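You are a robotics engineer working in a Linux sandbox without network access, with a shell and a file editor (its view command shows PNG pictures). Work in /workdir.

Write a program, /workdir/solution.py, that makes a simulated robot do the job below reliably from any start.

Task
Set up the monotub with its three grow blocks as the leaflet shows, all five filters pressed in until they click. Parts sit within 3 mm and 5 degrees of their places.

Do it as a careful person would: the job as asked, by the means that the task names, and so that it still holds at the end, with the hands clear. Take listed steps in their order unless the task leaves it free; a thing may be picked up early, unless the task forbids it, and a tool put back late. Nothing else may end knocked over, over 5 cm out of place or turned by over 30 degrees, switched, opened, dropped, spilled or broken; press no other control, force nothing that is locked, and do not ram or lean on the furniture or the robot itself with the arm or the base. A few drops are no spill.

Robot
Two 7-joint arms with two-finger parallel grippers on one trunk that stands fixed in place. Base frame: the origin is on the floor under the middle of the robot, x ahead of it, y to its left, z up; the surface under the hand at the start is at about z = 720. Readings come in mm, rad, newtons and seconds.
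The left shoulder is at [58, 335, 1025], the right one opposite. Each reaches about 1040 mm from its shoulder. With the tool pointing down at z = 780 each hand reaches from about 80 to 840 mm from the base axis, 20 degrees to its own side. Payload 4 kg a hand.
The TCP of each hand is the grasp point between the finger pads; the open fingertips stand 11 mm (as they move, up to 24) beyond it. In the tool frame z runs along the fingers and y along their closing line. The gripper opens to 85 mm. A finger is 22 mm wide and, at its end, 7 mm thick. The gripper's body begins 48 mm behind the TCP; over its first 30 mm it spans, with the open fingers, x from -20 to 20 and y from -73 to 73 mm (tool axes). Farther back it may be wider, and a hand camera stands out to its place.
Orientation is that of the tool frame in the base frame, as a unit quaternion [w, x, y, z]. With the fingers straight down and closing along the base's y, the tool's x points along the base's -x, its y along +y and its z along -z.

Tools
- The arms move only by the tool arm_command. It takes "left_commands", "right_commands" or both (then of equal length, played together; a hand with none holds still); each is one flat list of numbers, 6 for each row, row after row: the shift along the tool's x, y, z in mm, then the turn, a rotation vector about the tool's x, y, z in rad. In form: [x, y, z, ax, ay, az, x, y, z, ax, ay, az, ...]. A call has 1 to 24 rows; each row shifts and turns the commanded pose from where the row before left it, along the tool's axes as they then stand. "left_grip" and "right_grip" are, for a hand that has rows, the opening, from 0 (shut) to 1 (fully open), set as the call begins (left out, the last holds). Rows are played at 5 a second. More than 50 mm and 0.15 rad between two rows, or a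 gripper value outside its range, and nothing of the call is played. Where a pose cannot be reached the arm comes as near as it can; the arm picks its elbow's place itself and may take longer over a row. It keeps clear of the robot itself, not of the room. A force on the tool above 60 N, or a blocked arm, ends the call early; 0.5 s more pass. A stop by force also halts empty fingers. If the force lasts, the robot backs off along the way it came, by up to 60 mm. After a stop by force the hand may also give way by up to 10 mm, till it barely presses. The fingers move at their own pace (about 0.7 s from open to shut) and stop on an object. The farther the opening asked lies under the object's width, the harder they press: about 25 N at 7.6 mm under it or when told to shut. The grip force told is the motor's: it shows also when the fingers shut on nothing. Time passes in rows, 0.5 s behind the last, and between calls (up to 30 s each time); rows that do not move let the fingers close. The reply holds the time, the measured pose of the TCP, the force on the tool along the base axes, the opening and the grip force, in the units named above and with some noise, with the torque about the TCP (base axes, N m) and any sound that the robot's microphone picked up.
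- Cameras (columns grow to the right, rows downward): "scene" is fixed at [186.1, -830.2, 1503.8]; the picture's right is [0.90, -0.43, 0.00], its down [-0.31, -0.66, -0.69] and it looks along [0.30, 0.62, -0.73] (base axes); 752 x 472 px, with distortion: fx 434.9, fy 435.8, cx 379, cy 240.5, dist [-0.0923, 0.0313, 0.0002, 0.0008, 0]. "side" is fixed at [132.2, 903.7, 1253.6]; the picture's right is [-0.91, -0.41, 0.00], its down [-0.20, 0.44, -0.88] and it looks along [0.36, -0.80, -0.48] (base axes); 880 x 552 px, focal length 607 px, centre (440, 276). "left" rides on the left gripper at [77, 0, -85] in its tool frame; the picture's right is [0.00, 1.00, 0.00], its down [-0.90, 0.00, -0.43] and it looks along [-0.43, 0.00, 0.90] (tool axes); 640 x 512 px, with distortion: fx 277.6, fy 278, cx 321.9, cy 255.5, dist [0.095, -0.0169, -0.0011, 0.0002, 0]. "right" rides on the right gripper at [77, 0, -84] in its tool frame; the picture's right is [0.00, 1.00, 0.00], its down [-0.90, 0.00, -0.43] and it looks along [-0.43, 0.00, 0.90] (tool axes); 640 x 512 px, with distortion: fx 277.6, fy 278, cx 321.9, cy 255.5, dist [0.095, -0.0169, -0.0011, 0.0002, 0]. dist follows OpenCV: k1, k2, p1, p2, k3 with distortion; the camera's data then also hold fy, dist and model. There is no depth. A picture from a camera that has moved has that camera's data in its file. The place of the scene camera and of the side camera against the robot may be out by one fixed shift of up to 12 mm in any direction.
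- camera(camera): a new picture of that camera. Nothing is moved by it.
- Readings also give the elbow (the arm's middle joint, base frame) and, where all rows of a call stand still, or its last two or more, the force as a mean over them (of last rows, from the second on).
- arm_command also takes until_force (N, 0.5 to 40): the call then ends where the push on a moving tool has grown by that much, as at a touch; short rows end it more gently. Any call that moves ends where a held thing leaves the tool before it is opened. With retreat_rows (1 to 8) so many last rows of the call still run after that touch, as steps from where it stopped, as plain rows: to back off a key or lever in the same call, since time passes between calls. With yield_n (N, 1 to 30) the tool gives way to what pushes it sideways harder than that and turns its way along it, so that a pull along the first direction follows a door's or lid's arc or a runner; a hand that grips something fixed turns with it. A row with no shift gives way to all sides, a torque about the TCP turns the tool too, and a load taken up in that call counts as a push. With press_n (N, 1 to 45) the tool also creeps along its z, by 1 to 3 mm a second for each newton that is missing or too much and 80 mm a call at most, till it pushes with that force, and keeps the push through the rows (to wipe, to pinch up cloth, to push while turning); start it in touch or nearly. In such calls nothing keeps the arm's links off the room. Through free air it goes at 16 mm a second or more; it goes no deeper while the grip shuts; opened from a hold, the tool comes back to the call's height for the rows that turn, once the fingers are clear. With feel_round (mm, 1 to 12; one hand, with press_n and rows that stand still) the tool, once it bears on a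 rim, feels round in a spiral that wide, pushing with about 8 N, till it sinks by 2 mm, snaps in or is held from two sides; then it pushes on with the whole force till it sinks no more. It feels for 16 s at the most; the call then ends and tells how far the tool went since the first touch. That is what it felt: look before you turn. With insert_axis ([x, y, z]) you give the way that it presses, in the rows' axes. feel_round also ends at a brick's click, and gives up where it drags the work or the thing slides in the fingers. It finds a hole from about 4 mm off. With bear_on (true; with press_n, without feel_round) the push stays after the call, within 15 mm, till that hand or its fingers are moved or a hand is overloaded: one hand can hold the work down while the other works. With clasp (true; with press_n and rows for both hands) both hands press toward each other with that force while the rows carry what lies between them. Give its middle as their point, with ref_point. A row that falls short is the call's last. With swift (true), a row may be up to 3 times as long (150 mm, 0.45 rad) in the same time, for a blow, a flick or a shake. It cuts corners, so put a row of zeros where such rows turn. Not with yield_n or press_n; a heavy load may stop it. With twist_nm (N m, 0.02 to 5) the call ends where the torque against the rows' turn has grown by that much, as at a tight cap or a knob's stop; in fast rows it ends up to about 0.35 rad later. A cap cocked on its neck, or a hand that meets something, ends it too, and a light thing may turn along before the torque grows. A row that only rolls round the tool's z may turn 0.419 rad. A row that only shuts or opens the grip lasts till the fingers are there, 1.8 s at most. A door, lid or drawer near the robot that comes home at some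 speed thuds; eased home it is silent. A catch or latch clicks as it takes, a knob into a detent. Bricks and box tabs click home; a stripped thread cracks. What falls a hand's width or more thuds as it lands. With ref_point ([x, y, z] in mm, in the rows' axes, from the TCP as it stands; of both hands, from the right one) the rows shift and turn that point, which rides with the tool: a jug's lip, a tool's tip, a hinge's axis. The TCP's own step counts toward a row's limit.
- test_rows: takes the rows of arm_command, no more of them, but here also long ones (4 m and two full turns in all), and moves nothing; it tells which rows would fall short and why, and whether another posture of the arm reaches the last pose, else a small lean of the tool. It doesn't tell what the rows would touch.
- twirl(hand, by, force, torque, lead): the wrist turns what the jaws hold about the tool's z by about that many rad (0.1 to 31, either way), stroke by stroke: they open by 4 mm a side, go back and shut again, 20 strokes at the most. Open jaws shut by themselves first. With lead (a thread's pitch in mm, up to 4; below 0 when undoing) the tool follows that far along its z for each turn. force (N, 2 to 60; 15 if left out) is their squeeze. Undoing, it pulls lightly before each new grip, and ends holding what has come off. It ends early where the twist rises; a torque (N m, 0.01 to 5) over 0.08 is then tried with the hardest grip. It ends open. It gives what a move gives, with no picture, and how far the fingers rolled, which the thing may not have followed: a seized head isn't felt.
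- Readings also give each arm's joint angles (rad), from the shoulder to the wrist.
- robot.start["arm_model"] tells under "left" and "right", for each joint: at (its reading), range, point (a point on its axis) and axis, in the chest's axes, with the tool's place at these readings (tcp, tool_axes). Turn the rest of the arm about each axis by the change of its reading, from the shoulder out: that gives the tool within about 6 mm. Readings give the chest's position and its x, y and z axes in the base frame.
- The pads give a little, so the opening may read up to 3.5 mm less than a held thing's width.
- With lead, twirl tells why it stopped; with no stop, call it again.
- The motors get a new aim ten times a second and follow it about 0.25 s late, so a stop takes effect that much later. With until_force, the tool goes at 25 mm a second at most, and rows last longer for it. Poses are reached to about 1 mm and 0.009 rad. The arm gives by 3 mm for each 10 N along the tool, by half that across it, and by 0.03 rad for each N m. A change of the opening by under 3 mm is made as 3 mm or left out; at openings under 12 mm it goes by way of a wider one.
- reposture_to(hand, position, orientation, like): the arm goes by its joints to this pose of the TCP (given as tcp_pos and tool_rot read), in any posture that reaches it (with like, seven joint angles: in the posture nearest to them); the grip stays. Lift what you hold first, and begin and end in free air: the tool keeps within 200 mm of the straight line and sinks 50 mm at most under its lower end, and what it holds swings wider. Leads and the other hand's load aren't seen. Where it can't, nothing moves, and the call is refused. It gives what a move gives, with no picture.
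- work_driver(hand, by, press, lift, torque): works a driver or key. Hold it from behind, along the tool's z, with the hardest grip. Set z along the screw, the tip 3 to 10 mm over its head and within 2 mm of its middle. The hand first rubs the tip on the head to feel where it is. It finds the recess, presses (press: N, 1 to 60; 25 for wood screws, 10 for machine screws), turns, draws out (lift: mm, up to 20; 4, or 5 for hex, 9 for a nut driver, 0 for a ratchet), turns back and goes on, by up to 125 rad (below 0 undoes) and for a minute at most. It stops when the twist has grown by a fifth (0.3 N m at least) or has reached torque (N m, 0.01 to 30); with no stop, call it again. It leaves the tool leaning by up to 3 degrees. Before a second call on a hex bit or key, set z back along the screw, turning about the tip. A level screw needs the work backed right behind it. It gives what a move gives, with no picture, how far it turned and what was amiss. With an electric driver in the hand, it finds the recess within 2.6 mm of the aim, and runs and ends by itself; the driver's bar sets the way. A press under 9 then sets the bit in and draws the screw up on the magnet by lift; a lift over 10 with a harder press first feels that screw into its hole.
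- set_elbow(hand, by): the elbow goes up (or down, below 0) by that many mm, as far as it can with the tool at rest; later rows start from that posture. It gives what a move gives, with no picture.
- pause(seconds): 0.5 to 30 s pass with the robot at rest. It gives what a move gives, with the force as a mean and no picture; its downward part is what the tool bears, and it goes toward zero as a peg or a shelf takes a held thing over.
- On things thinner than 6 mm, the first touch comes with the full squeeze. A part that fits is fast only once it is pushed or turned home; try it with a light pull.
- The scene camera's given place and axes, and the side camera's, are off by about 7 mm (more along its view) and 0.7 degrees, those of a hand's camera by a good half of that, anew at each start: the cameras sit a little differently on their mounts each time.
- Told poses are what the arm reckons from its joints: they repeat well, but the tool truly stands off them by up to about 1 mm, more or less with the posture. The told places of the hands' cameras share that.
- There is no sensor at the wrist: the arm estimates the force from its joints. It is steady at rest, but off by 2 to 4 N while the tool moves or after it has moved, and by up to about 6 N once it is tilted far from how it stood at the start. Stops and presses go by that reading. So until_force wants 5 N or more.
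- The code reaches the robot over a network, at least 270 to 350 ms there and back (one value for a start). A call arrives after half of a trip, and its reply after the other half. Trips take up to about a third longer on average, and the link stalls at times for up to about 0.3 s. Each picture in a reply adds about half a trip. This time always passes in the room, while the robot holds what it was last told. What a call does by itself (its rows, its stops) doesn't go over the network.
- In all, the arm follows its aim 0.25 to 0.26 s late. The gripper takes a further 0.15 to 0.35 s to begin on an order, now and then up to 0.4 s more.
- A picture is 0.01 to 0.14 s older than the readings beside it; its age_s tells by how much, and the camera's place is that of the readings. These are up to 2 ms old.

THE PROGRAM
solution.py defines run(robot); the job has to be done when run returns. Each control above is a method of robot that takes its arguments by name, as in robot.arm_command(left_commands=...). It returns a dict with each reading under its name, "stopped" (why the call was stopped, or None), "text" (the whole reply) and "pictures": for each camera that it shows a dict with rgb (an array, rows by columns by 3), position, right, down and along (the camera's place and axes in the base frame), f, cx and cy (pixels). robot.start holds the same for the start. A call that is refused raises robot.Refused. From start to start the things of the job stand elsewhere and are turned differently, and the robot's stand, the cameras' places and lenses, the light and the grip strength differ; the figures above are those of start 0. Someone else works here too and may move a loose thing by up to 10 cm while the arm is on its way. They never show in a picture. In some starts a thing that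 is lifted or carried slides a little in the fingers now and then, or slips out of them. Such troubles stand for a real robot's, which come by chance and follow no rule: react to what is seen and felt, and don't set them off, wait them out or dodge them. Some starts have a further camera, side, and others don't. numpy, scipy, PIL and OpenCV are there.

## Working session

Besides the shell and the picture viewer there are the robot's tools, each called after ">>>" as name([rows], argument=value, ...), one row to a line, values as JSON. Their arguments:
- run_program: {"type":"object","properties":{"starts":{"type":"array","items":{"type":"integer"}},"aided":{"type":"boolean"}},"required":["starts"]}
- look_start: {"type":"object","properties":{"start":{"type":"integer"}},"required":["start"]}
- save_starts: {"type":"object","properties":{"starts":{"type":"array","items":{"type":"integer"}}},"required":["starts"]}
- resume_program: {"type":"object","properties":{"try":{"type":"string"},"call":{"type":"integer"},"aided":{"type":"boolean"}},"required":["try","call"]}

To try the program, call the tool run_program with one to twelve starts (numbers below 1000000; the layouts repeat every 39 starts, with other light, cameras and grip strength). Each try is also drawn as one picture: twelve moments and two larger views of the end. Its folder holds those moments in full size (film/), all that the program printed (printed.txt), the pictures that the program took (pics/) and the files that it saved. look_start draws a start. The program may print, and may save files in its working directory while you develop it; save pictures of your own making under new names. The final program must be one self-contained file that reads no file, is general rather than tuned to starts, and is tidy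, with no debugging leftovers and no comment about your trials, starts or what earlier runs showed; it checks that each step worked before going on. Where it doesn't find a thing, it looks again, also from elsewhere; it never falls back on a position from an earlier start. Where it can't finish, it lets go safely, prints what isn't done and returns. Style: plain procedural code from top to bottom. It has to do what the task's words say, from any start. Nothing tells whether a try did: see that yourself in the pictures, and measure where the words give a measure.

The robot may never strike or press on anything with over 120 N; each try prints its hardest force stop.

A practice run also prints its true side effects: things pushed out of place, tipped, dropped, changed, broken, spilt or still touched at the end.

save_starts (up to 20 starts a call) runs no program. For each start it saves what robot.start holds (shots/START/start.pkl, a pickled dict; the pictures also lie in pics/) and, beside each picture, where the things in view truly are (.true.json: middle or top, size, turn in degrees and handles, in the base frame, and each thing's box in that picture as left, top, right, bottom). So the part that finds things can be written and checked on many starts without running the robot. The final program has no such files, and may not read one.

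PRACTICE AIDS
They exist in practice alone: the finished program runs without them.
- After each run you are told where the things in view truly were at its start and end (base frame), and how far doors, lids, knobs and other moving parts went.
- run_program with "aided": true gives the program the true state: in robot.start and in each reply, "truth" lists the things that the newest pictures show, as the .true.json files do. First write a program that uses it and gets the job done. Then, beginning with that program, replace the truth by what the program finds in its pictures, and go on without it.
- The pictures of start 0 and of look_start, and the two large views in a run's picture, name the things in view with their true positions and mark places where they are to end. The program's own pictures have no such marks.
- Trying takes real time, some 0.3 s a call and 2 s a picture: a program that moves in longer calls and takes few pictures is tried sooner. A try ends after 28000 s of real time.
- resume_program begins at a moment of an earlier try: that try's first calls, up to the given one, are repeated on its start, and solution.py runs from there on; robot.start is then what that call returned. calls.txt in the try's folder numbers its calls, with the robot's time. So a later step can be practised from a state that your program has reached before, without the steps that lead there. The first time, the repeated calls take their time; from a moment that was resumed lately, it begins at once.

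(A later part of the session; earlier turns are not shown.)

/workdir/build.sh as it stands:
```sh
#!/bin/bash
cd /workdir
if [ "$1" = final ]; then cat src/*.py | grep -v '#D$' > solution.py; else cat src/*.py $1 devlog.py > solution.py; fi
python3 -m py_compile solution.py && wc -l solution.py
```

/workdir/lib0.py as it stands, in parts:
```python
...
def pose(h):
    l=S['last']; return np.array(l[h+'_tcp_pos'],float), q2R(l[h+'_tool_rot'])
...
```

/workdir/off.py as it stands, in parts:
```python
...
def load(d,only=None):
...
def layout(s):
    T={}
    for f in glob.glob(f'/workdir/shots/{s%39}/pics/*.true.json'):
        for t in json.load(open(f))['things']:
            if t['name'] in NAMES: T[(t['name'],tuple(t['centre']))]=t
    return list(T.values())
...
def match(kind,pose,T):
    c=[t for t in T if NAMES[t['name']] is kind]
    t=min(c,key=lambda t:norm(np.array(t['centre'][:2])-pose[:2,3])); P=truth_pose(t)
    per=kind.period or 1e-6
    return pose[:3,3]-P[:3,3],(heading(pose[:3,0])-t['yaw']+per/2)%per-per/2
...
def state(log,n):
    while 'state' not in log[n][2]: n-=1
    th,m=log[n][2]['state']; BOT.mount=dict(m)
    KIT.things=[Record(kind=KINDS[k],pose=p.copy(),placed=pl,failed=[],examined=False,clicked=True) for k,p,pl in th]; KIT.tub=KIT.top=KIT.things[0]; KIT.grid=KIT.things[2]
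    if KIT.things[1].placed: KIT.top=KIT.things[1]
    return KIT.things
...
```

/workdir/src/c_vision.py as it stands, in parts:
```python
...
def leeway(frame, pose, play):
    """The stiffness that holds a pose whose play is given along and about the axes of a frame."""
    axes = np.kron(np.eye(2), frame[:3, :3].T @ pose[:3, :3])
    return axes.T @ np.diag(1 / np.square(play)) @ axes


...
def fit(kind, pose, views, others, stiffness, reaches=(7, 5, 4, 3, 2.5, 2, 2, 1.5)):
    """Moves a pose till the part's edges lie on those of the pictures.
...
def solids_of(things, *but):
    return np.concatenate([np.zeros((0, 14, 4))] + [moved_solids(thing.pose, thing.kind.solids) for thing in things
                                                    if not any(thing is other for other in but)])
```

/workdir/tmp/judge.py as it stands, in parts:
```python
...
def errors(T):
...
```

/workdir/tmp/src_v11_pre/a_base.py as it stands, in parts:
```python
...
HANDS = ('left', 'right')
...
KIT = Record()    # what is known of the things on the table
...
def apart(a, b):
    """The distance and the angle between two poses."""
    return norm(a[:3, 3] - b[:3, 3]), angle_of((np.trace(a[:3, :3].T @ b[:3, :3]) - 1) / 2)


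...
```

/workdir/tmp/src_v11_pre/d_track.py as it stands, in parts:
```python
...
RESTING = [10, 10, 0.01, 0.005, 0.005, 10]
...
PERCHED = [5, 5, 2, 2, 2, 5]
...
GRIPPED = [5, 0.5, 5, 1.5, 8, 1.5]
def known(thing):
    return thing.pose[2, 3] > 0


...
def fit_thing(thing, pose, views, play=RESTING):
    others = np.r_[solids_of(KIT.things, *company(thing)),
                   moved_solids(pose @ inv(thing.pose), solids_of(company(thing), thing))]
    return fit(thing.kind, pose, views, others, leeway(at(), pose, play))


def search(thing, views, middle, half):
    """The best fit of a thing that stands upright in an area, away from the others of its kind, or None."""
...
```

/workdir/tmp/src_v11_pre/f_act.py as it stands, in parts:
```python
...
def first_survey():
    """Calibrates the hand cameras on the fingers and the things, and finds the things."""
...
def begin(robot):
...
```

```bash
cd /workdir && export OPENBLAS_NUM_THREADS=1 && cat > tmp/stress.py <<'E'
"""the first survey, offline, on recorded pictures that are made brighter or darker"""
exec(open('/workdir/off.py').read())
notes=[]
def note(*a): notes.append(a)
seen=pickle.load(open('tmp/lit.pkl','rb'))
part,target,n=int(sys.argv[1]),float(sys.argv[2]),int(sys.argv[3])
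rng=np.random.default_rng(part)
runs=[v for s,v in sorted(seen.items()) if s>=205 and min(v[1])>0.92 and max(v[1])<1.15]
real_view=view_of
for d,g in runs[:n][part::2]:
    scale={h:gi/target*np.array([1+c,1,1-c])/(1+c) for h,gi,c in zip(HANDS,g,rng.uniform(-0.06,0.06,2))}
    def view_of(hand,p): return real_view(hand,dict(p,rgb=np.clip(p['rgb']*scale[hand],0,255).astype(np.uint8)))
    views,log=load(d,set(range(0,15)))
    start=log[0][2]; begin(Record(start=start)); notes.clear()
    first={v.hand:v for v in views[:2]}
    def view_of(hand,p): return first[hand]
    calls=[]
    def tour():
        calls.append(1); return views[2:] if len(calls)==1 else []
    try: first_survey()
    except Setback as e: print(e)
    T=layout(int(d.split('start')[-1]))
    bad=[(t.kind.name,'lost' if not known(t) else match(t.kind,t.pose,T)[0].round()) for t in KIT.things if not known(t) or norm(match(t.kind,t.pose,T)[0][:2])>2.5]
    print(d[5:],'tours',len(calls),[a[1:] for a in notes if a[0]=='UNSURE'][-1],bad,flush=True)
E
time (python3 tmp/stress.py 0 0.72 20 > tmp/c0.txt 2>&1 & python3 tmp/stress.py 1 0.72 20 > tmp/c1.txt 2>&1; wait); cat tmp/c0.txt tmp/c1.txt | cut -c1-250
```

```text
028_start209 tours 1 (1, []) []
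029_start215 tours 3 (3, ['fan filter']) []
031_start219 tours 1 (1, []) []
031_start222 tours 1 (1, []) []
031_start226 tours 1 (1, []) []
032_start231 tours 1 (1, []) []
032_start235 tours 3 (3, ['fan filter']) []
033_start240 tours 1 (1, []) []
038_start247 tours 1 (1, []) []
038_start257 tours 1 (1, []) []
029_start211 tours 3 (3, ['fan filter']) []
029_start216 tours 1 (1, []) []
031_start220 tours 1 (1, []) []
031_start225 tours 1 (1, []) []
031_start228 tours 3 (3, ['fan filter']) []
032_start232 tours 1 (1, []) []
032_start236 tours 1 (1, []) []
033_start245 tours 1 (1, []) []
038_start250 tours 1 (1, []) []
038_start258 tours 1 (1, []) []
real	8m3.233s
user	15m34.068s
sys	0m6.963s
```

```bash
cd /workdir && export OPENBLAS_NUM_THREADS=1 && cat > tmp/stress2.py <<'E'
"""shares of the fits at each close look, on recorded pictures that are made brighter"""
exec(open('/workdir/off.py').read())
import re,collections
def note(*a): pass
seen=pickle.load(open('tmp/lit.pkl','rb'))
part,target=int(sys.argv[1]),float(sys.argv[2])
runs=[v for s,v in sorted(seen.items()) if s>=269 and s!=296]
real_view=view_of; out=collections.defaultdict(list)
for d,g in runs[part::2]:
    L=[l for l in open(d+'/log.txt') if re.search(r' (SITS|in hand|locate) ',l)]
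    ev=[(int(l.split()[0]),re.search(r' (SITS|in hand|locate) ([a-z ]+?) \(',l).groups(),float(l.split()[-2])) for l in L if int(l.split()[0])>16]
    scale={h:gi/target for h,gi in zip(HANDS,g)}
    def view_of(hand,p): return real_view(hand,dict(p,rgb=np.clip(p['rgb']*scale[hand],0,255).astype(np.uint8)))
    views,log=load(d,{e[0] for e in ev}); V={v.call:v for v in views}
    for n,(what,name),share in ev:
        if n not in V or n+1>=len(log): continue
        th=state(log,n+1); v=V[n]; cand=[t for t in th if t.kind.name==name]
        t=min(cand,key=lambda t:norm(t.pose[:3,3]-v.tool[:3,3])+(0 if what!='SITS' else 0))
        if what=='in hand': r=fit(t.kind,t.pose,[v],solids_of([]),leeway(v.tool,t.pose,GRIPPED))
        else: r=fit_thing(t,t.pose,[v],PERCHED if what=='SITS' else RESTING)
        if share>0.45 and r.count>20: out[name,what].append((share,r.share,apart(r.pose,t.pose)[0]))
pickle.dump(dict(out),open(f'tmp/s2_{part}.pkl','wb'))
E
cat > tmp/stress2s.py <<'E'
import pickle,numpy as np
A=[pickle.load(open(f'tmp/s2_{p}.pkl','rb')) for p in (0,1)]
for k in sorted(A[0]):
    X=np.array(A[0][k]+A[1].get(k,[])); print(str(k).ljust(32),len(X),'was',np.percentile(X[:,0],[0,10,50]).round(2),'now',np.percentile(X[:,1],[0,10,50]).round(2),'moved',np.percentile(X[:,2],[50,90]).round(1))
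E
time (python3 tmp/stress2.py 0 0.72 & python3 tmp/stress2.py 1 0.72; wait); python3 tmp/stress2s.py
```

```text
('drain grid', 'SITS')           20 was [0.83 0.86 0.89] now [0.83 0.85 0.89] moved [0.8 1. ]
('drain grid', 'in hand')        82 was [0.55 0.74 0.8 ] now [0.58 0.73 0.8 ] moved [0.  1.4]
('drain grid', 'locate')         64 was [0.52 0.64 0.74] now [0.51 0.64 0.74] moved [0.  0.1]
('fan', 'SITS')                  20 was [0.61 0.69 0.8 ] now [0.62 0.69 0.8 ] moved [0.5 1.2]
('fan', 'in hand')               43 was [0.57 0.59 0.66] now [0.57 0.59 0.67] moved [0.  0.1]
('fan', 'locate')                76 was [0.47 0.66 0.74] now [0.45 0.67 0.74] moved [0.  0.1]
('fan filter', 'SITS')           20 was [0.94 0.95 0.95] now [0.92 0.94 0.95] moved [1.3 1.9]
('fan filter', 'in hand')        42 was [0.81 0.84 0.88] now [0.81 0.84 0.87] moved [0.1 0.2]
('fan filter', 'locate')         73 was [0.65 0.79 0.92] now [0.48 0.7  0.85] moved [0.1 0.6]
('grow block', 'SITS')           61 was [0.89 0.91 0.94] now [0.87 0.91 0.94] moved [1.4 2.1]
('grow block', 'in hand')        191 was [0.68 0.76 0.83] now [0.66 0.74 0.82] moved [0.1 0.2]
('grow block', 'locate')         208 was [0.63 0.8  0.93] now [0.66 0.81 0.93] moved [0.  0.1]
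('humidity gauge', 'SITS')       20 was [0.9  0.93 0.95] now [0.69 0.93 0.95] moved [0.6 1.3]
('humidity gauge', 'in hand')    41 was [0.77 0.79 0.82] now [0.77 0.8  0.82] moved [0.1 0.4]
('humidity gauge', 'locate')     72 was [0.75 0.86 0.93] now [0.34 0.79 0.93] moved [0.  0.4]
('lid', 'SITS')                  20 was [0.92 0.94 0.96] now [0.9  0.94 0.96] moved [0.7 1.1]
('lid', 'in hand')               41 was [0.82 0.86 0.88] now [0.66 0.73 0.83] moved [0.2 0.8]
('lid', 'locate')                236 was [0.49 0.78 0.88] now [0.45 0.77 0.88] moved [0.  0.1]
('mist nozzle', 'SITS')          20 was [0.73 0.83 0.9 ] now [0.75 0.83 0.91] moved [0.4 1. ]
('mist nozzle', 'in hand')       42 was [0.73 0.79 0.82] now [0.73 0.78 0.82] moved [0.  0.1]
('mist nozzle', 'locate')        71 was [0.63 0.75 0.85] now [0.32 0.75 0.84] moved [0.  0.1]
('tub', 'locate')                533 was [0.47 0.64 0.8 ] now [0.42 0.62 0.78] moved [0.  0.3]
('vent filter', 'SITS')          80 was [0.55 0.8  0.93] now [0.57 0.82 0.92] moved [0.6 1.2]
('vent filter', 'in hand')       240 was [0.69 0.74 0.79] now [0.7  0.74 0.79] moved [0.1 0.3]
('vent filter', 'locate')        266 was [0.79 0.84 0.88] now [0.41 0.83 0.89] moved [0.  0.4]
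real	1m10.940s
user	2m2.316s
sys	0m6.607s
```

```bash
cd /workdir && ./build.sh && awk 'length>120 && !/#D$/' src/*.py; cp -r src tmp/src_v11
```

```text
2117 solution.py
```

>>> run_program(starts=[296,233,195,255], aided=true)

```text
start 296: the program ran to its end; ended at 906 s after 442 calls; force stops 0; side effects: none; picture: runs/049_start296/film.png
truly, at the start (base frame, mm): monotub middle [501.0, -86.0, 785.0], turned -171.0 degrees; drain grid middle [717.0, 244.0, 740.0], turned 42.0 degrees; grow block middle [324.0, 491.0, 750.0], turned 100.0 degrees; grow block middle [367.0, 402.0, 750.0], turned -91.0 degrees; grow block middle [351.0, 300.0, 750.0], turned -105.0 degrees; monotub lid middle [583.0, -400.0, 740.0], turned -90.0 degrees; humidity gauge middle [365.0, -412.0, 733.0], turned -56.0 degrees; mist nozzle middle [376.0, -603.0, 742.0], turned 83.0 degrees; air fan middle [413.0, -665.0, 732.0], turned 1.0 degrees; vent filter middle [397.0, 149.0, 738.0], turned -16.0 degrees; vent filter middle [326.0, 212.0, 738.0], turned -34.0 degrees; vent filter middle [363.0, -283.0, 738.0], turned -42.0 degrees; vent filter middle [381.0, -340.0, 738.0], turned -13.0 degrees; fan filter middle [365.0, -499.0, 729.0], turned -98.0 degrees; leaflet middle [814.0, -356.0, 853.0], turned -90.0 degrees
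truly, at the end (base frame, mm): monotub middle [505.0, -88.0, 785.0], turned -172.0 degrees; drain grid middle [504.0, -87.0, 744.0], turned 8.0 degrees; grow block middle [422.0, -99.0, 762.0], turned 8.0 degrees; grow block middle [587.0, -78.0, 762.0], turned -172.0 degrees; grow block middle [505.0, -88.0, 762.0], turned -172.0 degrees; monotub lid middle [506.0, -88.0, 860.0], turned 8.0 degrees; humidity gauge middle [413.0, -59.0, 859.0], turned -124.0 degrees; mist nozzle middle [426.0, -150.0, 867.0], turned 135.0 degrees; air fan middle [591.0, -77.0, 866.0], turned 98.0 degrees; vent filter middle [655.0, -21.0, 812.0], turned 98.0 degrees; vent filter middle [342.0, -65.0, 812.0], turned -89.0 degrees; vent filter middle [355.0, -154.0, 812.0], turned -81.0 degrees; vent filter middle [667.0, -110.0, 812.0], turned -82.0 degrees; fan filter middle [591.0, -77.0, 881.0], turned -164.0 degrees
The monotub is set up.
cpu 126.4 calls 442

start 233: the program ran to its end; ended at 1031 s after 487 calls; force stops 0; side effects: none; picture: runs/049_start233/film.png
truly, at the start (base frame, mm): monotub middle [550.0, -100.0, 785.0], turned -90.0 degrees; drain grid middle [894.0, 76.0, 740.0], turned -122.0 degrees; grow block middle [627.0, 454.0, 750.0], turned -113.0 degrees; grow block middle [572.0, 333.0, 750.0], turned -82.0 degrees; grow block middle [514.0, 225.0, 750.0], turned -84.0 degrees; monotub lid middle [744.0, -435.0, 740.0], turned -91.0 degrees; humidity gauge middle [594.0, -444.0, 733.0], turned 1.0 degrees; mist nozzle middle [457.0, -458.0, 742.0], turned 88.0 degrees; air fan middle [462.0, -549.0, 732.0], turned 135.0 degrees; vent filter middle [476.0, 123.0, 738.0], turned -56.0 degrees; vent filter middle [565.0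, 111.0, 738.0], turned -25.0 degrees; vent filter middle [494.0, -311.0, 738.0], turned -4.0 degrees; vent filter middle [484.0, -380.0, 738.0], turned -45.0 degrees; fan filter middle [632.0, -662.0, 729.0], turned 130.0 degrees
truly, at the end (base frame, mm): monotub middle [551.0, -98.0, 785.0], turned -90.0 degrees; drain grid middle [551.0, -99.0, 744.0], turned -90.0 degrees; grow block middle [551.0, -16.0, 762.0], turned -90.0 degrees; grow block middle [550.0, -181.0, 762.0], turned -89.0 degrees; grow block middle [551.0, -98.0, 762.0], turned -90.0 degrees; monotub lid middle [551.0, -97.0, 860.0], turned -90.0 degrees; humidity gauge middle [593.0, -9.0, 859.0], turned 108.0 degrees; mist nozzle middle [501.0, -8.0, 867.0], turned 130.0 degrees; air fan middle [551.0, -181.0, 866.0], turned -90.0 degrees; vent filter middle [506.0, 60.0, 812.0], turned 0.0 degrees; vent filter middle [596.0, 60.0, 812.0], turned 1.0 degrees; vent filter middle [596.0, -256.0, 812.0], turned 0.0 degrees; vent filter middle [506.0, -256.0, 812.0], turned 180.0 degrees; fan filter middle [551.0, -181.0, 881.0], turned -49.0 degrees
Looking again, as the drain grid cannot be put in its place as it is held.
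The monotub is set up.
cpu 172.9 calls 487

start 195: the program ran to its end; ended at 922 s after 428 calls; force stops 0; side effects: none; picture: runs/049_start195/film.png
truly, at the start (base frame, mm): monotub middle [450.0, 0.0, 785.0], turned -90.0 degrees; drain grid middle [756.0, 162.0, 740.0], turned 58.0 degrees; grow block middle [412.0, 497.0, 750.0], turned 166.0 degrees; grow block middle [574.0, 477.0, 750.0], turned -55.0 degrees; grow block middle [448.0, 364.0, 750.0], turned -91.0 degrees; monotub lid middle [629.0, -335.0, 740.0], turned -94.0 degrees; humidity gauge middle [316.0, -377.0, 733.0], turned -142.0 degrees; mist nozzle middle [386.0, -586.0, 742.0], turned -163.0 degrees; air fan middle [421.0, -381.0, 732.0], turned 77.0 degrees; vent filter middle [410.0, 236.0, 738.0], turned -24.0 degrees; vent filter middle [398.0, 183.0, 738.0], turned -22.0 degrees; vent filter middle [408.0, -294.0, 738.0], turned -58.0 degrees; vent filter middle [425.0, -234.0, 738.0], turned -60.0 degrees; fan filter middle [405.0, -496.0, 729.0], turned 117.0 degrees
truly, at the end (base frame, mm): monotub middle [451.0, -1.0, 785.0], turned -90.0 degrees; drain grid middle [451.0, -1.0, 744.0], turned 90.0 degrees; grow block middle [452.0, -84.0, 762.0], turned 90.0 degrees; grow block middle [451.0, 82.0, 762.0], turned -90.0 degrees; grow block middle [451.0, -1.0, 762.0], turned -90.0 degrees; monotub lid middle [451.0, -1.0, 860.0], turned -90.0 degrees; humidity gauge middle [492.0, 87.0, 859.0], turned -172.0 degrees; mist nozzle middle [401.0, 86.0, 867.0], turned 151.0 degrees; air fan middle [451.0, -86.0, 866.0], turned -180.0 degrees; vent filter middle [496.0, 157.0, 812.0], turned 0.0 degrees; vent filter middle [406.0, 157.0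, 812.0], turned 0.0 degrees; vent filter middle [406.0, -159.0, 812.0], turned 1.0 degrees; vent filter middle [496.0, -159.0, 812.0], turned 1.0 degrees; fan filter middle [451.0, -86.0, 881.0], turned -51.0 degrees
The monotub is set up.
cpu 163.4 calls 428

start 255: the program ran to its end; ended at 936 s after 468 calls; force stops 0; side effects: none; picture: runs/049_start255/film.png
truly, at the start (base frame, mm): monotub middle [550.0, -150.0, 785.0], turned -90.0 degrees; drain grid middle [925.0, 90.0, 740.0], turned -61.0 degrees; grow block middle [493.0, 401.0, 750.0], turned -22.0 degrees; grow block middle [500.0, 269.0, 750.0], turned -99.0 degrees; grow block middle [601.0, 172.0, 750.0], turned -94.0 degrees; monotub lid middle [734.0, -505.0, 740.0], turned -91.0 degrees; humidity gauge middle [754.0, -216.0, 733.0], turned 92.0 degrees; mist nozzle middle [525.0, -334.0, 742.0], turned 147.0 degrees; air fan middle [491.0, -699.0, 732.0], turned -158.0 degrees; vent filter middle [588.0, 27.0, 738.0], turned -24.0 degrees; vent filter middle [685.0, 64.0, 738.0], turned -10.0 degrees; vent filter middle [443.0, -363.0, 738.0], turned -49.0 degrees; vent filter middle [545.0, -422.0, 738.0], turned -51.0 degrees; fan filter middle [577.0, -684.0, 729.0], turned -14.0 degrees
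truly, at the end (base frame, mm): monotub middle [551.0, -149.0, 785.0], turned -90.0 degrees; drain grid middle [551.0, -148.0, 744.0], turned -91.0 degrees; grow block middle [552.0, -67.0, 762.0], turned -91.0 degrees; grow block middle [551.0, -231.0, 762.0], turned -90.0 degrees; grow block middle [552.0, -148.0, 762.0], turned -91.0 degrees; monotub lid middle [552.0, -147.0, 860.0], turned -90.0 degrees; humidity gauge middle [594.0, -59.0, 859.0], turned 167.0 degrees; mist nozzle middle [502.0, -59.0, 867.0], turned -36.0 degrees; air fan middle [551.0, -232.0, 866.0], turned -90.0 degrees; vent filter middle [508.0, 9.0, 812.0], turned 179.0 degrees; vent filter middle [598.0, 8.0, 812.0], turned 174.0 degrees; vent filter middle [505.0, -307.0, 812.0], turned 0.0 degrees; vent filter middle [595.0, -308.0, 812.0], turned 0.0 degrees; fan filter middle [551.0, -232.0, 881.0], turned 167.0 degrees
The monotub is set up.
cpu 128.3 calls 468
```

```bash
cd /workdir && python3 tmp/judge.py 'runs/049*'; grep -h UNSURE runs/049*/log.txt | tr '\n' ';'; echo; grep -v -E 'search|survey' runs/049_start233/log.txt | awk '$1>=14 && $1<=70' | cut -c1-160 | head -40
```

```text
049_start195 takes 13 rises 0 stops 0 | G0.0 B1.1 B0.5 B0.0 V0.0 V0.0 V0.0 V0.0 L0.0 N1.0 H1.0 F0.0 C0.0
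049_start233 takes 14 rises 6 stops 0 | G1.0 B0.5 B1.1 B0.0 V0.0 V0.0 V0.0 V0.0 L1.0 N1.0 H0.0 F1.0 C1.0
      ['29:SETBACK the drain grid cannot be put in its place ']
049_start255 takes 14 rises 21 stops 1 | G1.0 B1.1 B0.5 B1.4 V2.0 V2.2 V1.0 V1.4 L2.2 N0.0 H0.0 F1.0 C1.0
      ['0:UNFLIP right [ 2.09 -0.65 1.34 1.58 0.64 1.7 2.44]']
049_start296 takes 13 rises 2 stops 1 | G1.4 B1.4 B1.5 B0.0 V0.5 V0.5 V0.6 V0.9 L1.0 N0.3 H0.3 F1.2 C1.2
14 t23 UNSURE 0 [];14 t23 UNSURE 1 [];14 t23 UNSURE 0 [];14 t23 UNSURE 1 [];17 t33 UNSURE 0 [];17 t33 UNSURE 1 [];14 t23 UNSURE 0 [];14 t23 UNSURE 1 [];
14 t23 UNSURE 0 []
14 t23 UNSURE 1 []
14 t23 take drain grid right [-213.   24.  -24.] 42.7 30
16 t59 locate drain grid (0.5 -0.5 -0.0 | -0.0 0.0 0.1) 0.68 234
18 t62 locate drain grid (0.4 0.3 -0.0 | 0.0 0.0 0.0) 0.57 244
20 t66 locate drain grid (0.0 0.0 -0.0 | 0.0 0.0 0.0) 0.45 232
21 t70 width 11.2
23 t72 in hand drain grid (-0.6 0.0 -0.7 | -0.7 -0.5 0.0) 0.39 168
28 t87 locate tub (0.5 0.1 -0.0 | 0.0 -0.0 0.1) 0.85 248
28 t87 in hand drain grid (2.3 -0.1 2.5 | -0.2 -3.6 -0.1) 0.51 177
29 t93 SETBACK the drain grid cannot be put in its place as it is held
29 t93 aside (780.0 0.0 718.9 | 0.0 0.0 -90.0) [-180.   28.   -1.] 15.9
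33 t109 in hand drain grid (-3.5 -0.9 7.3 | -0.9 2.2 -0.2) 0.68 209
50 t140 locate tub (-0.5 -0.1 0.0 | 0.0 0.0 -0.1) 0.84 1036
50 t140 locate lid (0.3 -0.4 0.0 | 0.0 -0.0 -0.1) 0.87 474
50 t140 locate grow block (-0.2 -0.1 -0.0 | 0.0 0.0 0.1) 0.93 195
50 t140 locate grow block (-0.1 -0.2 -0.0 | -0.0 -0.0 0.1) 0.95 201
50 t140 locate grow block (0.2 -0.1 -0.0 | -0.0 0.0 -0.1) 0.96 149
50 t140 locate vent filter (0.1 -0.2 -0.0 | -0.0 0.0 0.2) 0.93 319
50 t140 locate vent filter (0.3 -0.1 -0.0 | -0.0 -0.0 -0.2) 0.93 282
50 t140 locate vent filter (-0.1 0.3 -0.0 | -0.0 0.0 0.7) 0.89 186
50 t140 locate vent filter (-0.4 -0.0 0.0 | -0.0 -0.0 0.5) 0.87 135
50 t140 locate mist nozzle (-0.1 0.2 0.0 | 0.0 -0.0 1.4) 0.78 344
50 t140 locate humidity gauge (0.3 -0.4 -0.0 | 0.0 0.0 0.1) 0.93 260
50 t140 locate fan (-0.2 -0.3 -0.0 | -0.0 0.0 0.1) 0.67 222
50 t140 locate fan filter (0.1 -0.9 -0.0 | -0.0 -0.0 0.1) 0.86 124
50 t140 sightings [(0.74, array([780.,   0., 739.])), (0.45, array([760.,   0., 772.])), (0.4, array([780.,  56., 739.])), (0.38, array([780., -56., 739.])), (0
56 t165 tumble (779.5 -1.1 719.9 | -0.4 -0.1 -90.0) 0.78 0.79
56 t165 tumble (742.9 -39.0 863.3 | 134.3 89.4 -9.5) 0.16 0.43
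56 t165 tumble (819.2 15.9 760.4 | -178.4 0.3 179.8) 0.34 0.47
56 t165 tumble (747.6 -57.0 858.9 | 95.0 -88.6 -57.5) 0.17 0.4
56 t165 tumble (689.4 -0.5 811.4 | 92.1 0.0 89.7) 0.26 0.48
56 t165 tumble (709.8 -5.3 813.0 | -90.8 0.0 -79.9) 0.15 0.51
56 t165 tumble (774.4 -0.7 741.7 | 13.7 -0.9 87.7) 0.22 0.62
56 t165 tumble (765.1 -32.6 826.3 | 170.7 41.4 -12.0) 0.3 0.5
56 t165 tumble (769.5 0.1 761.2 | -163.4 -3.5 88.7) 0.25 0.6
56 t165 tumble (729.2 7.8 796.4 | 3.5 -34.0 -155.4) 0.13 0.5
56 t165 tumble (739.0 -0.6 805.2 | 120.8 0.8 -78.2) 0.1 0.53
56 t165 tumble (754.5 1.5 800.9 | -142.5 -4.4 85.7) 0.19 0.56
56 t165 tumble (779.5 -1.1 719.9 | -0.4 -0.1 -90.0) 0.78 0.79
```

```bash
cd /workdir && ./build.sh final && awk 'length>120' solution.py; python3 tmp/unused.py; grep -n -E 'note\(|show\(|truth|open\(|pickle|#D' solution.py; cp solution.py tmp/final_050.py; md5sum solution.py
```

```text
2033 solution.py
unused top-level ['run']
dup []
candidates unused local ['score']
0595612772a5ffa9e645945dc059fcaf  solution.py
```

>>> run_program(starts=[299,300,301,302,303,304,305,306,307,308])

```text
start 299: the program ran to its end; ended at 1015 s after 470 calls; force stops 0; side effects: none; picture: runs/050_start299/film.png
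truly, at the start (base frame, mm): monotub middle [465.0, 35.0, 785.0], turned -96.0 degrees; drain grid middle [755.0, 261.0, 740.0], turned -11.0 degrees; grow block middle [525.0, 567.0, 750.0], turned 29.0 degrees; grow block middle [386.0, 448.0, 750.0], turned -98.0 degrees; grow block middle [410.0, 354.0, 750.0], turned -90.0 degrees; monotub lid middle [632.0, -361.0, 740.0], turned -91.0 degrees; humidity gauge middle [651.0, -26.0, 733.0], turned 11.0 degrees; mist nozzle middle [480.0, -474.0, 742.0], turned 162.0 degrees; air fan middle [362.0, -502.0, 732.0], turned -42.0 degrees; vent filter middle [376.0, 254.0, 738.0], turned -10.0 degrees; vent filter middle [478.0, 265.0, 738.0], turned -31.0 degrees; vent filter middle [362.0, -293.0, 738.0], turned -27.0 degrees; vent filter middle [437.0, -234.0, 738.0], turned -16.0 degrees; fan filter middle [538.0, -588.0, 729.0], turned 157.0 degrees
truly, at the end (base frame, mm): monotub middle [465.0, 36.0, 785.0], turned -96.0 degrees; drain grid middle [465.0, 35.0, 744.0], turned -97.0 degrees; grow block middle [455.0, -47.0, 762.0], turned 83.0 degrees; grow block middle [475.0, 118.0, 762.0], turned -96.0 degrees; grow block middle [465.0, 35.0, 762.0], turned -96.0 degrees; monotub lid middle [465.0, 36.0, 860.0], turned -96.0 degrees; humidity gauge middle [516.0, 118.0, 859.0], turned -32.0 degrees; mist nozzle middle [425.0, 129.0, 867.0], turned 157.0 degrees; air fan middle [455.0, -48.0, 866.0], turned 174.0 degrees; vent filter middle [437.0, 198.0, 812.0], turned -5.0 degrees; vent filter middle [527.0, 188.0, 812.0], turned 173.0 degrees; vent filter middle [403.0, -116.0, 812.0], turned -5.0 degrees; vent filter middle [493.0, -126.0, 812.0], turned 173.0 degrees; fan filter middle [455.0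, -48.0, 881.0], turned -75.0 degrees
Looking again, as the fan slipped out of the fingers.
The monotub is set up.

start 300: the program ran to its end; ended at 987 s after 468 calls; force stops 0; side effects: none; picture: runs/050_start300/film.png
truly, at the start (base frame, mm): monotub middle [450.0, -50.0, 785.0], turned -90.0 degrees; drain grid middle [733.0, 81.0, 740.0], turned 73.0 degrees; grow block middle [627.0, 373.0, 750.0], turned -118.0 degrees; grow block middle [467.0, 459.0, 750.0], turned 113.0 degrees; grow block middle [430.0, 307.0, 750.0], turned -52.0 degrees; monotub lid middle [636.0, -377.0, 740.0], turned -95.0 degrees; humidity gauge middle [402.0, -572.0, 733.0], turned 100.0 degrees; mist nozzle middle [343.0, -235.0, 742.0], turned 133.0 degrees; air fan middle [527.0, -607.0, 732.0], turned 36.0 degrees; vent filter middle [542.0, 183.0, 738.0], turned -31.0 degrees; vent filter middle [481.0, 147.0, 738.0], turned -40.0 degrees; vent filter middle [348.0, -297.0, 738.0], turned 0.0 degrees; vent filter middle [432.0, -230.0, 738.0], turned -46.0 degrees; fan filter middle [460.0, -439.0, 729.0], turned -137.0 degrees
truly, at the end (base frame, mm): monotub middle [450.0, -49.0, 785.0], turned -90.0 degrees; drain grid middle [449.0, -47.0, 744.0], turned 90.0 degrees; grow block middle [450.0, -131.0, 762.0], turned -90.0 degrees; grow block middle [450.0, 35.0, 762.0], turned 90.0 degrees; grow block middle [450.0, -48.0, 762.0], turned -90.0 degrees; monotub lid middle [450.0, -48.0, 860.0], turned -89.0 degrees; humidity gauge middle [490.0, 41.0, 859.0], turned 114.0 degrees; mist nozzle middle [398.0, 40.0, 867.0], turned 153.0 degrees; air fan middle [451.0, -133.0, 866.0], turned 90.0 degrees; vent filter middle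 [405.0, 109.0, 812.0], turned 1.0 degrees; vent filter middle [495.0, 109.0, 812.0], turned 0.0 degrees; vent filter middle [405.0, -207.0, 812.0], turned 4.0 degrees; vent filter middle [495.0, -207.0, 812.0], turned 180.0 degrees; fan filter middle [451.0, -133.0, 881.0], turned -1.0 degrees
Looking again, as the grow block slipped out of the fingers.
The monotub is set up.

start 301: the program ran to its end; ended at 1122 s after 525 calls; force stops 0; side effects: none; picture: runs/050_start301/film.png
truly, at the start (base frame, mm): monotub middle [563.0, 6.0, 785.0], turned -118.0 degrees; drain grid middle [907.0, 263.0, 740.0], turned -15.0 degrees; grow block middle [504.0, 548.0, 750.0], turned -62.0 degrees; grow block middle [505.0, 406.0, 750.0], turned -90.0 degrees; grow block middle [495.0, 322.0, 750.0], turned 101.0 degrees; monotub lid middle [738.0, -346.0, 740.0], turned -90.0 degrees; humidity gauge middle [565.0, -346.0, 733.0], turned 51.0 degrees; mist nozzle middle [422.0, -289.0, 742.0], turned 53.0 degrees; air fan middle [582.0, -499.0, 732.0], turned -17.0 degrees; vent filter middle [507.0, 227.0, 738.0], turned -2.0 degrees; vent filter middle [577.0, 212.0, 738.0], turned -31.0 degrees; vent filter middle [500.0, -264.0, 738.0], turned -55.0 degrees; vent filter middle [577.0, -258.0, 738.0], turned -50.0 degrees; fan filter middle [472.0, -377.0, 729.0], turned -75.0 degrees
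truly, at the end (base frame, mm): monotub middle [566.0, 11.0, 785.0], turned -118.0 degrees; drain grid middle [565.0, 12.0, 744.0], turned -118.0 degrees; grow block middle [604.0, 84.0, 762.0], turned -118.0 degrees; grow block middle [527.0, -63.0, 762.0], turned -118.0 degrees; grow block middle [566.0, 11.0, 762.0], turned 63.0 degrees; monotub lid middle [566.0, 11.0, 860.0], turned -118.0 degrees; humidity gauge middle [644.0, 70.0, 859.0], turned 159.0 degrees; mist nozzle middle [563.0, 113.0, 867.0], turned 131.0 degrees; air fan middle [525.0, -64.0, 866.0], turned 152.0 degrees; vent filter middle [599.0, 171.0, 812.0], turned -27.0 degrees; vent filter middle [679.0, 130.0, 812.0], turned 152.0 degrees; vent filter middle [532.0, -150.0, 812.0], turned 152.0 degrees; vent filter middle [453.0, -108.0, 812.0], turned -27.0 degrees; fan filter middle [525.0, -64.0, 881.0], turned -42.0 degrees
Looking again, as the grow block slipped out of the fingers.
The monotub is set up.

start 302: the program ran to its end; ended at 885 s after 419 calls; force stops 0; side effects: none; picture: runs/050_start302/film.png
truly, at the start (base frame, mm): monotub middle [450.0, 50.0, 785.0], turned -90.0 degrees; drain grid middle [743.0, 297.0, 740.0], turned -125.0 degrees; grow block middle [455.0, 635.0, 750.0], turned -52.0 degrees; grow block middle [394.0, 476.0, 750.0], turned -88.0 degrees; grow block middle [437.0, 371.0, 750.0], turned -91.0 degrees; monotub lid middle [622.0, -271.0, 740.0], turned -88.0 degrees; humidity gauge middle [381.0, -271.0, 733.0], turned 136.0 degrees; mist nozzle middle [467.0, -492.0, 742.0], turned 57.0 degrees; air fan middle [368.0, -589.0, 732.0], turned 106.0 degrees; vent filter middle [398.0, 273.0, 738.0], turned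 -65.0 degrees; vent filter middle [511.0, 286.0, 738.0], turned -14.0 degrees; vent filter middle [462.0, -140.0, 738.0], turned -10.0 degrees; vent filter middle [468.0, -209.0, 738.0], turned -60.0 degrees; fan filter middle [430.0, -375.0, 729.0], turned 10.0 degrees; leaflet middle [860.0, -301.0, 853.0], turned -88.0 degrees
truly, at the end (base frame, mm): monotub middle [450.0, 51.0, 785.0], turned -90.0 degrees; drain grid middle [451.0, 51.0, 744.0], turned -90.0 degrees; grow block middle [450.0, 133.0, 762.0], turned -90.0 degrees; grow block middle [451.0, -32.0, 762.0], turned -89.0 degrees; grow block middle [451.0, 51.0, 762.0], turned -89.0 degrees; monotub lid middle [451.0, 51.0, 860.0], turned -90.0 degrees; humidity gauge middle [493.0, 139.0, 859.0], turned 91.0 degrees; mist nozzle middle [402.0, 139.0, 867.0], turned 103.0 degrees; air fan middle [451.0, -34.0, 866.0], turned 180.0 degrees; vent filter middle [404.0, 209.0, 812.0], turned 176.0 degrees; vent filter middle [494.0, 209.0, 812.0], turned 1.0 degrees; vent filter middle [496.0, -106.0, 812.0], turned 2.0 degrees; vent filter middle [406.0, -107.0, 812.0], turned 1.0 degrees; fan filter middle [451.0, -34.0, 881.0], turned 55.0 degrees
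The monotub is set up.

start 303: the program ran to its end; ended at 913 s after 460 calls; force stops 0; side effects: none; picture: runs/050_start303/film.png
truly, at the start (base frame, mm): monotub middle [638.0, -36.0, 785.0], turned -93.0 degrees; drain grid middle [786.0, 296.0, 740.0], turned -87.0 degrees; grow block middle [548.0, 556.0, 750.0], turned 34.0 degrees; grow block middle [527.0, 426.0, 750.0], turned -99.0 degrees; grow block middle [489.0, 320.0, 750.0], turned -82.0 degrees; monotub lid middle [733.0, -364.0, 740.0], turned -89.0 degrees; humidity gauge middle [604.0, -586.0, 733.0], turned 124.0 degrees; mist nozzle middle [566.0, -432.0, 742.0], turned 53.0 degrees; air fan middle [492.0, -489.0, 732.0], turned -53.0 degrees; vent filter middle [445.0, 240.0, 738.0], turned -64.0 degrees; vent filter middle [614.0, 227.0, 738.0], turned -2.0 degrees; vent filter middle [503.0, -224.0, 738.0], turned -39.0 degrees; vent filter middle [485.0, -165.0, 738.0], turned -43.0 degrees; fan filter middle [501.0, -337.0, 729.0], turned -84.0 degrees
truly, at the end (base frame, mm): monotub middle [641.0, -36.0, 785.0], turned -93.0 degrees; drain grid middle [641.0, -36.0, 744.0], turned -93.0 degrees; grow block middle [635.0, -119.0, 762.0], turned 88.0 degrees; grow block middle [646.0, 46.0, 762.0], turned -94.0 degrees; grow block middle [641.0, -37.0, 762.0], turned -93.0 degrees; monotub lid middle [642.0, -37.0, 860.0], turned -93.0 degrees; humidity gauge middle [690.0, 48.0, 859.0], turned -104.0 degrees; mist nozzle middle [597.0, 54.0, 867.0], turned 154.0 degrees; air fan middle [637.0, -122.0, 866.0], turned -4.0 degrees; vent filter middle [606.0, 124.0, 812.0], turned -3.0 degrees; vent filter middle [695.0, 118.0, 812.0], turned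 176.0 degrees; vent filter middle [676.0, -197.0, 812.0], turned 167.0 degrees; vent filter middle [586.0, -191.0, 812.0], turned 173.0 degrees; fan filter middle [637.0, -122.0, 881.0], turned 32.0 degrees
The monotub is set up.

start 304: the program ran to its end; ended at 924 s after 453 calls; force stops 0; side effects: none; picture: runs/050_start304/film.png
truly, at the start (base frame, mm): monotub middle [574.0, -39.0, 785.0], turned -108.0 degrees; drain grid middle [776.0, 367.0, 740.0], turned -115.0 degrees; grow block middle [526.0, 468.0, 750.0], turned -75.0 degrees; grow block middle [509.0, 338.0, 750.0], turned -110.0 degrees; grow block middle [383.0, 234.0, 750.0], turned 5.0 degrees; monotub lid middle [690.0, -409.0, 740.0], turned -91.0 degrees; humidity gauge middle [406.0, -428.0, 733.0], turned -97.0 degrees; mist nozzle middle [540.0, -509.0, 742.0], turned -86.0 degrees; air fan middle [433.0, -527.0, 732.0], turned 77.0 degrees; vent filter middle [458.0, 223.0, 738.0], turned -40.0 degrees; vent filter middle [551.0, 183.0, 738.0], turned -2.0 degrees; vent filter middle [440.0, -254.0, 738.0], turned -17.0 degrees; vent filter middle [433.0, -308.0, 738.0], turned -45.0 degrees; fan filter middle [490.0, -411.0, 729.0], turned -104.0 degrees
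truly, at the end (base frame, mm): monotub middle [575.0, -40.0, 785.0], turned -107.0 degrees; drain grid middle [575.0, -42.0, 744.0], turned -108.0 degrees; grow block middle [550.0, -120.0, 762.0], turned -108.0 degrees; grow block middle [600.0, 37.0, 762.0], turned -108.0 degrees; grow block middle [574.0, -42.0, 762.0], turned 73.0 degrees; monotub lid middle [576.0, -40.0, 860.0], turned -108.0 degrees; humidity gauge middle [643.0, 31.0, 859.0], turned -114.0 degrees; mist nozzle middle [555.0, 59.0, 867.0], turned -58.0 degrees; air fan middle [550.0, -121.0, 866.0], turned -108.0 degrees; vent filter middle [580.0, 124.0, 812.0], turned 162.0 degrees; vent filter middle [665.0, 97.0, 812.0], turned -15.0 degrees; vent filter middle [571.0, -204.0, 812.0], turned 162.0 degrees; vent filter middle [485.0, -177.0, 812.0], turned -17.0 degrees; fan filter middle [550.0, -121.0, 881.0], turned 25.0 degrees
The monotub is set up.

start 305: the program ran to its end; ended at 984 s after 492 calls; force stops 0; side effects: none; picture: runs/050_start305/film.png
truly, at the start (base frame, mm): monotub middle [550.0, 0.0, 785.0], turned -90.0 degrees; drain grid middle [876.0, 360.0, 740.0], turned -94.0 degrees; grow block middle [589.0, 524.0, 750.0], turned 166.0 degrees; grow block middle [556.0, 377.0, 750.0], turned 64.0 degrees; grow block middle [767.0, 112.0, 750.0], turned -29.0 degrees; monotub lid middle [727.0, -338.0, 740.0], turned -92.0 degrees; humidity gauge middle [465.0, -392.0, 733.0], turned 86.0 degrees; mist nozzle middle [576.0, -619.0, 742.0], turned -163.0 degrees; air fan middle [689.0, -572.0, 732.0], turned 112.0 degrees; vent filter middle [463.0, 250.0, 738.0], turned -10.0 degrees; vent filter middle [692.0, 219.0, 738.0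], turned -42.0 degrees; vent filter middle [453.0, -246.0, 738.0], turned -8.0 degrees; vent filter middle [540.0, -200.0, 738.0], turned -25.0 degrees; fan filter middle [549.0, -346.0, 729.0], turned -36.0 degrees
truly, at the end (base frame, mm): monotub middle [553.0, 2.0, 785.0], turned -90.0 degrees; drain grid middle [553.0, 2.0, 744.0], turned -90.0 degrees; grow block middle [553.0, 84.0, 762.0], turned 91.0 degrees; grow block middle [554.0, -81.0, 762.0], turned 90.0 degrees; grow block middle [553.0, 2.0, 762.0], turned -90.0 degrees; monotub lid middle [553.0, 4.0, 860.0], turned -90.0 degrees; humidity gauge middle [595.0, 92.0, 859.0], turned -141.0 degrees; mist nozzle middle [504.0, 91.0, 867.0], turned -134.0 degrees; air fan middle [554.0, -82.0, 866.0], turned -90.0 degrees; vent filter middle [507.0, 160.0, 812.0], turned 2.0 degrees; vent filter middle [597.0, 160.0, 812.0], turned 179.0 degrees; vent filter middle [508.0, -156.0, 812.0], turned 0.0 degrees; vent filter middle [598.0, -156.0, 812.0], turned 1.0 degrees; fan filter middle [554.0, -82.0, 881.0], turned 84.0 degrees
The monotub is set up.

start 306: the program ran to its end; ended at 896 s after 453 calls; force stops 0; side effects: none; picture: runs/050_start306/film.png
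truly, at the start (base frame, mm): monotub middle [531.0, -81.0, 785.0], turned -62.0 degrees; drain grid middle [828.0, 247.0, 740.0], turned -83.0 degrees; grow block middle [491.0, 429.0, 750.0], turned 67.0 degrees; grow block middle [505.0, 311.0, 750.0], turned -91.0 degrees; grow block middle [509.0, 223.0, 750.0], turned -93.0 degrees; monotub lid middle [683.0, -450.0, 740.0], turned -90.0 degrees; humidity gauge middle [789.0, -152.0, 733.0], turned 174.0 degrees; mist nozzle middle [577.0, -653.0, 742.0], turned -146.0 degrees; air fan middle [427.0, -614.0, 732.0], turned -100.0 degrees; vent filter middle [392.0, 180.0, 738.0], turned -17.0 degrees; vent filter middle [632.0, 152.0, 738.0], turned -15.0 degrees; vent filter middle [396.0, -298.0, 738.0], turned -32.0 degrees; vent filter middle [513.0, -356.0, 738.0], turned -17.0 degrees; fan filter middle [465.0, -424.0, 729.0], turned -22.0 degrees
truly, at the end (base frame, mm): monotub middle [532.0, -83.0, 785.0], turned -63.0 degrees; drain grid middle [532.0, -82.0, 744.0], turned -63.0 degrees; grow block middle [494.0, -10.0, 762.0], turned 117.0 degrees; grow block middle [570.0, -156.0, 762.0], turned -64.0 degrees; grow block middle [532.0, -83.0, 762.0], turned -63.0 degrees; monotub lid middle [532.0, -84.0, 860.0], turned -63.0 degrees; humidity gauge middle [529.0, 13.0, 859.0], turned -131.0 degrees; mist nozzle middle [447.0, -28.0, 867.0], turned 41.0 degrees; air fan middle [570.0, -160.0, 866.0], turned -63.0 degrees; vent filter middle [501.0, 78.0, 812.0], turned -154.0 degrees; vent filter middle [420.0, 38.0, 812.0], turned -154.0 degrees; vent filter middle [563.0, -244.0, 812.0], turned -153.0 degrees; vent filter middle [643.0, -203.0, 812.0], turned -154.0 degrees; fan filter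 middle [570.0, -160.0, 881.0], turned -147.0 degrees
The monotub is set up.

start 307: the program ran to its end; ended at 993 s after 475 calls; force stops 0; side effects: none; picture: runs/050_start307/film.png
truly, at the start (base frame, mm): monotub middle [500.0, 0.0, 785.0], turned -90.0 degrees; drain grid middle [828.0, 145.0, 740.0], turned -11.0 degrees; grow block middle [527.0, 568.0, 750.0], turned -70.0 degrees; grow block middle [462.0, 404.0, 750.0], turned 95.0 degrees; grow block middle [681.0, 430.0, 750.0], turned 125.0 degrees; monotub lid middle [676.0, -360.0, 740.0], turned -90.0 degrees; humidity gauge middle [678.0, -122.0, 733.0], turned -173.0 degrees; mist nozzle middle [482.0, -338.0, 742.0], turned -109.0 degrees; air fan middle [509.0, -600.0, 732.0], turned -128.0 degrees; vent filter middle [426.0, 244.0, 738.0], turned -18.0 degrees; vent filter middle [631.0, 250.0, 738.0], turned -32.0 degrees; vent filter middle [411.0, -226.0, 738.0], turned -41.0 degrees; vent filter middle [508.0, -271.0, 738.0], turned -39.0 degrees; fan filter middle [404.0, -344.0, 729.0], turned 135.0 degrees
truly, at the end (base frame, mm): monotub middle [501.0, 1.0, 785.0], turned -90.0 degrees; drain grid middle [500.0, 0.0, 744.0], turned 90.0 degrees; grow block middle [501.0, -82.0, 762.0], turned -90.0 degrees; grow block middle [501.0, 0.0, 762.0], turned 90.0 degrees; grow block middle [501.0, 82.0, 762.0], turned 90.0 degrees; monotub lid middle [502.0, -1.0, 860.0], turned -90.0 degrees; humidity gauge middle [545.0, 87.0, 859.0], turned -11.0 degrees; mist nozzle middle [453.0, 87.0, 867.0], turned 144.0 degrees; air fan middle [502.0, -86.0, 866.0], turned 0.0 degrees; vent filter middle [456.0, 159.0, 812.0], turned 0.0 degrees; vent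 filter middle [546.0, 158.0, 812.0], turned 179.0 degrees; vent filter middle [455.0, -157.0, 812.0], turned 179.0 degrees; vent filter middle [545.0, -157.0, 812.0], turned 1.0 degrees; fan filter middle [502.0, -86.0, 881.0], turned -122.0 degrees
Looking again, as the grow block slipped out of the fingers.
The monotub is set up.

start 308: the program ran to its end; ended at 937 s after 448 calls; force stops 0; side effects: none; picture: runs/050_start308/film.png
truly, at the start (base frame, mm): monotub middle [520.0, 27.0, 785.0], turned -4.0 degrees; drain grid middle [815.0, 316.0, 740.0], turned 92.0 degrees; grow block middle [428.0, 524.0, 750.0], turned 84.0 degrees; grow block middle [484.0, 422.0, 750.0], turned -91.0 degrees; grow block middle [485.0, 336.0, 750.0], turned -99.0 degrees; monotub lid middle [657.0, -416.0, 740.0], turned -179.0 degrees; humidity gauge middle [433.0, -402.0, 733.0], turned 100.0 degrees; mist nozzle middle [533.0, -611.0, 742.0], turned 125.0 degrees; air fan middle [413.0, -321.0, 732.0], turned -23.0 degrees; vent filter middle [447.0, 198.0, 738.0], turned -11.0 degrees; vent filter middle [551.0, 201.0, 738.0], turned -46.0 degrees; vent filter middle [542.0, -175.0, 738.0], turned -26.0 degrees; vent filter middle [481.0, -215.0, 738.0], turned -41.0 degrees; fan filter middle [412.0, -182.0, 729.0], turned -171.0 degrees
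truly, at the end (base frame, mm): monotub middle [521.0, 26.0, 785.0], turned -4.0 degrees; drain grid middle [522.0, 25.0, 744.0], turned -4.0 degrees; grow block middle [439.0, 31.0, 762.0], turned -4.0 degrees; grow block middle [603.0, 20.0, 762.0], turned 176.0 degrees; grow block middle [521.0, 25.0, 762.0], turned 176.0 degrees; monotub lid middle [520.0, 26.0, 860.0], turned -4.0 degrees; humidity gauge middle [435.0, 74.0, 859.0], turned -9.0 degrees; mist nozzle middle [429.0, -19.0, 867.0], turned 138.0 degrees; air fan middle [605.0, 20.0, 866.0], turned -4.0 degrees; vent filter middle [366.0, 81.0, 812.0], turned 86.0 degrees; vent filter middle [681.0, 60.0, 812.0], turned -93.0 degrees; vent filter middle [675.0, -30.0, 812.0], turned -94.0 degrees; vent filter middle [360.0, -9.0, 812.0], turned 85.0 degrees; fan filter middle [605.0, 20.0, 881.0], turned -104.0 degrees
The monotub is set up.
```

```bash
cd /workdir && cat > tmp/endk.py <<'E'
"""errors from compact end poses: START: tub grid block block block lid gauge nozzle fan vent x4 cap, each x,y,yaw"""
import sys
exec(open('/workdir/tmp/judge.py').read().split('for d in sorted')[0])
N=[('monotub',785),('drain grid',744)]+[('grow block',762)]*3+[('monotub lid',860),('humidity gauge',859),('mist nozzle',867),('air fan',866)]+[('vent filter',812)]*4+[('fan filter',881)]
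for line in sys.stdin:
    tag,txt=line.split(':'); P=[[float(v) for v in p.split(',')]+[0] for p in txt.split()]
    print(tag,errors([dict(name=n,centre=[p[0],p[1],z],yaw=p[2]) for (n,z),p in zip(N,P)]))
E
python3 tmp/endk.py <<'E'
299: 465,36,-96 465,35,-97 455,-47,83 475,118,-96 465,35,-96 465,36,-96 516,118 425,129 455,-48,174 437,198 527,188 403,-116 493,-126 455,-48
300: 450,-49,-90 449,-47,90 450,-131,-90 450,35,90 450,-48,-90 450,-48,-89 490,41 398,40 451,-133,90 405,109 495,109 405,-207 495,-207 451,-133
301: 566,11,-118 565,12,-118 604,84,-118 527,-63,-118 566,11,63 566,11,-118 644,70 563,113 525,-64,152 599,171 679,130 532,-150 453,-108 525,-64
302: 450,51,-90 451,51,-90 450,133,-90 451,-32,-89 451,51,-89 451,51,-90 493,139 402,139 451,-34,180 404,209 494,209 496,-106 406,-107 451,-34
303: 641,-36,-93 641,-36,-93 635,-119,88 646,46,-94 641,-37,-93 642,-37,-93 690,48 597,54 637,-122,-4 606,124 695,118 676,-197 586,-191 637,-122
304: 575,-40,-107 575,-42,-108 550,-120,-108 600,37,-108 574,-42,73 576,-40,-108 643,31 555,59 550,-121,-108 580,124 665,97 571,-204 485,-177 550,-121
305: 553,2,-90 553,2,-90 553,84,91 554,-81,90 553,2,-90 553,4,-90 595,92 504,91 554,-82,-90 507,160 597,160 508,-156 598,-156 554,-82
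306: 532,-83,-63 532,-82,-63 494,-10,117 570,-156,-64 532,-83,-63 532,-84,-63 529,13 447,-28 570,-160,-63 501,78 420,38 563,-244 643,-203 570,-160
307: 501,1,-90 500,0,90 501,-82,-90 501,0,90 501,82,90 502,-1,-90 545,87 453,87 502,-86,0 456,159 546,158 455,-157 545,-157 502,-86
308: 521,26,-4 522,25,-4 439,31,-4 603,20,176 521,25,176 520,26,-4 435,74 429,-19 605,20,-4 366,81 681,60 675,-30 360,-9 605,20
E
head -5 runs/050_start299/calls.txt | cut -c1-200; grep -c -i -E 'snap|click' runs/050*/calls.txt
```

```text
299 G1.0 B1.7 B1.4 B1.0 V0.3 V0.8 V0.8 V0.3 L0.0 N0.6 H1.1 F1.2 C1.2
300 G2.2 B0.5 B1.5 B1.0 V0.0 V0.0 V0.0 V0.0 L1.0 N1.0 H0.5 F0.5 C0.5
301 G1.4 B0.7 B1.2 B0.0 V1.6 V1.1 V0.6 V1.1 L0.0 N0.8 H1.1 F1.1 C1.1
302 G1.0 B0.5 B1.1 B1.0 V1.0 V1.0 V1.4 V1.0 L1.0 N1.0 H0.0 F0.0 C0.0
303 G0.0 B1.8 B0.8 B1.0 V1.7 V1.6 V1.9 V1.8 L1.4 N0.6 H1.6 F0.6 C0.6
304 G2.0 B1.4 B2.1 B2.2 V1.9 V1.2 V0.9 V1.2 L1.0 N0.7 H0.3 F0.3 C0.3
305 G0.0 B0.5 B1.1 B0.0 V1.0 V1.0 V0.0 V0.0 L2.0 N1.4 H0.0 F1.4 C1.4
306 G1.0 B0.7 B0.7 B0.0 V0.7 V0.7 V0.7 V0.9 L1.0 N0.6 H0.7 F0.6 C0.6
307 G1.4 B0.5 B1.0 B1.5 V0.0 V1.0 V1.0 V1.0 L2.2 N1.0 H1.0 F0.0 C0.0
308 G1.4 B0.8 B0.4 B1.0 V1.1 V0.8 V0.5 V1.2 L1.0 N1.3 H0.1 F0.2 C0.2
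1 5.6 s arm_command
2 6.7 s arm_command
3 7.1 s camera
4 7.6 s camera
5 9.9 s arm_command
runs/050_start299/calls.txt:0
runs/050_start300/calls.txt:0
runs/050_start301/calls.txt:0
runs/050_start302/calls.txt:0
runs/050_start303/calls.txt:0
runs/050_start304/calls.txt:0
runs/050_start305/calls.txt:0
runs/050_start306/calls.txt:0
runs/050_start307/calls.txt:0
runs/050_start308/calls.txt:0
```

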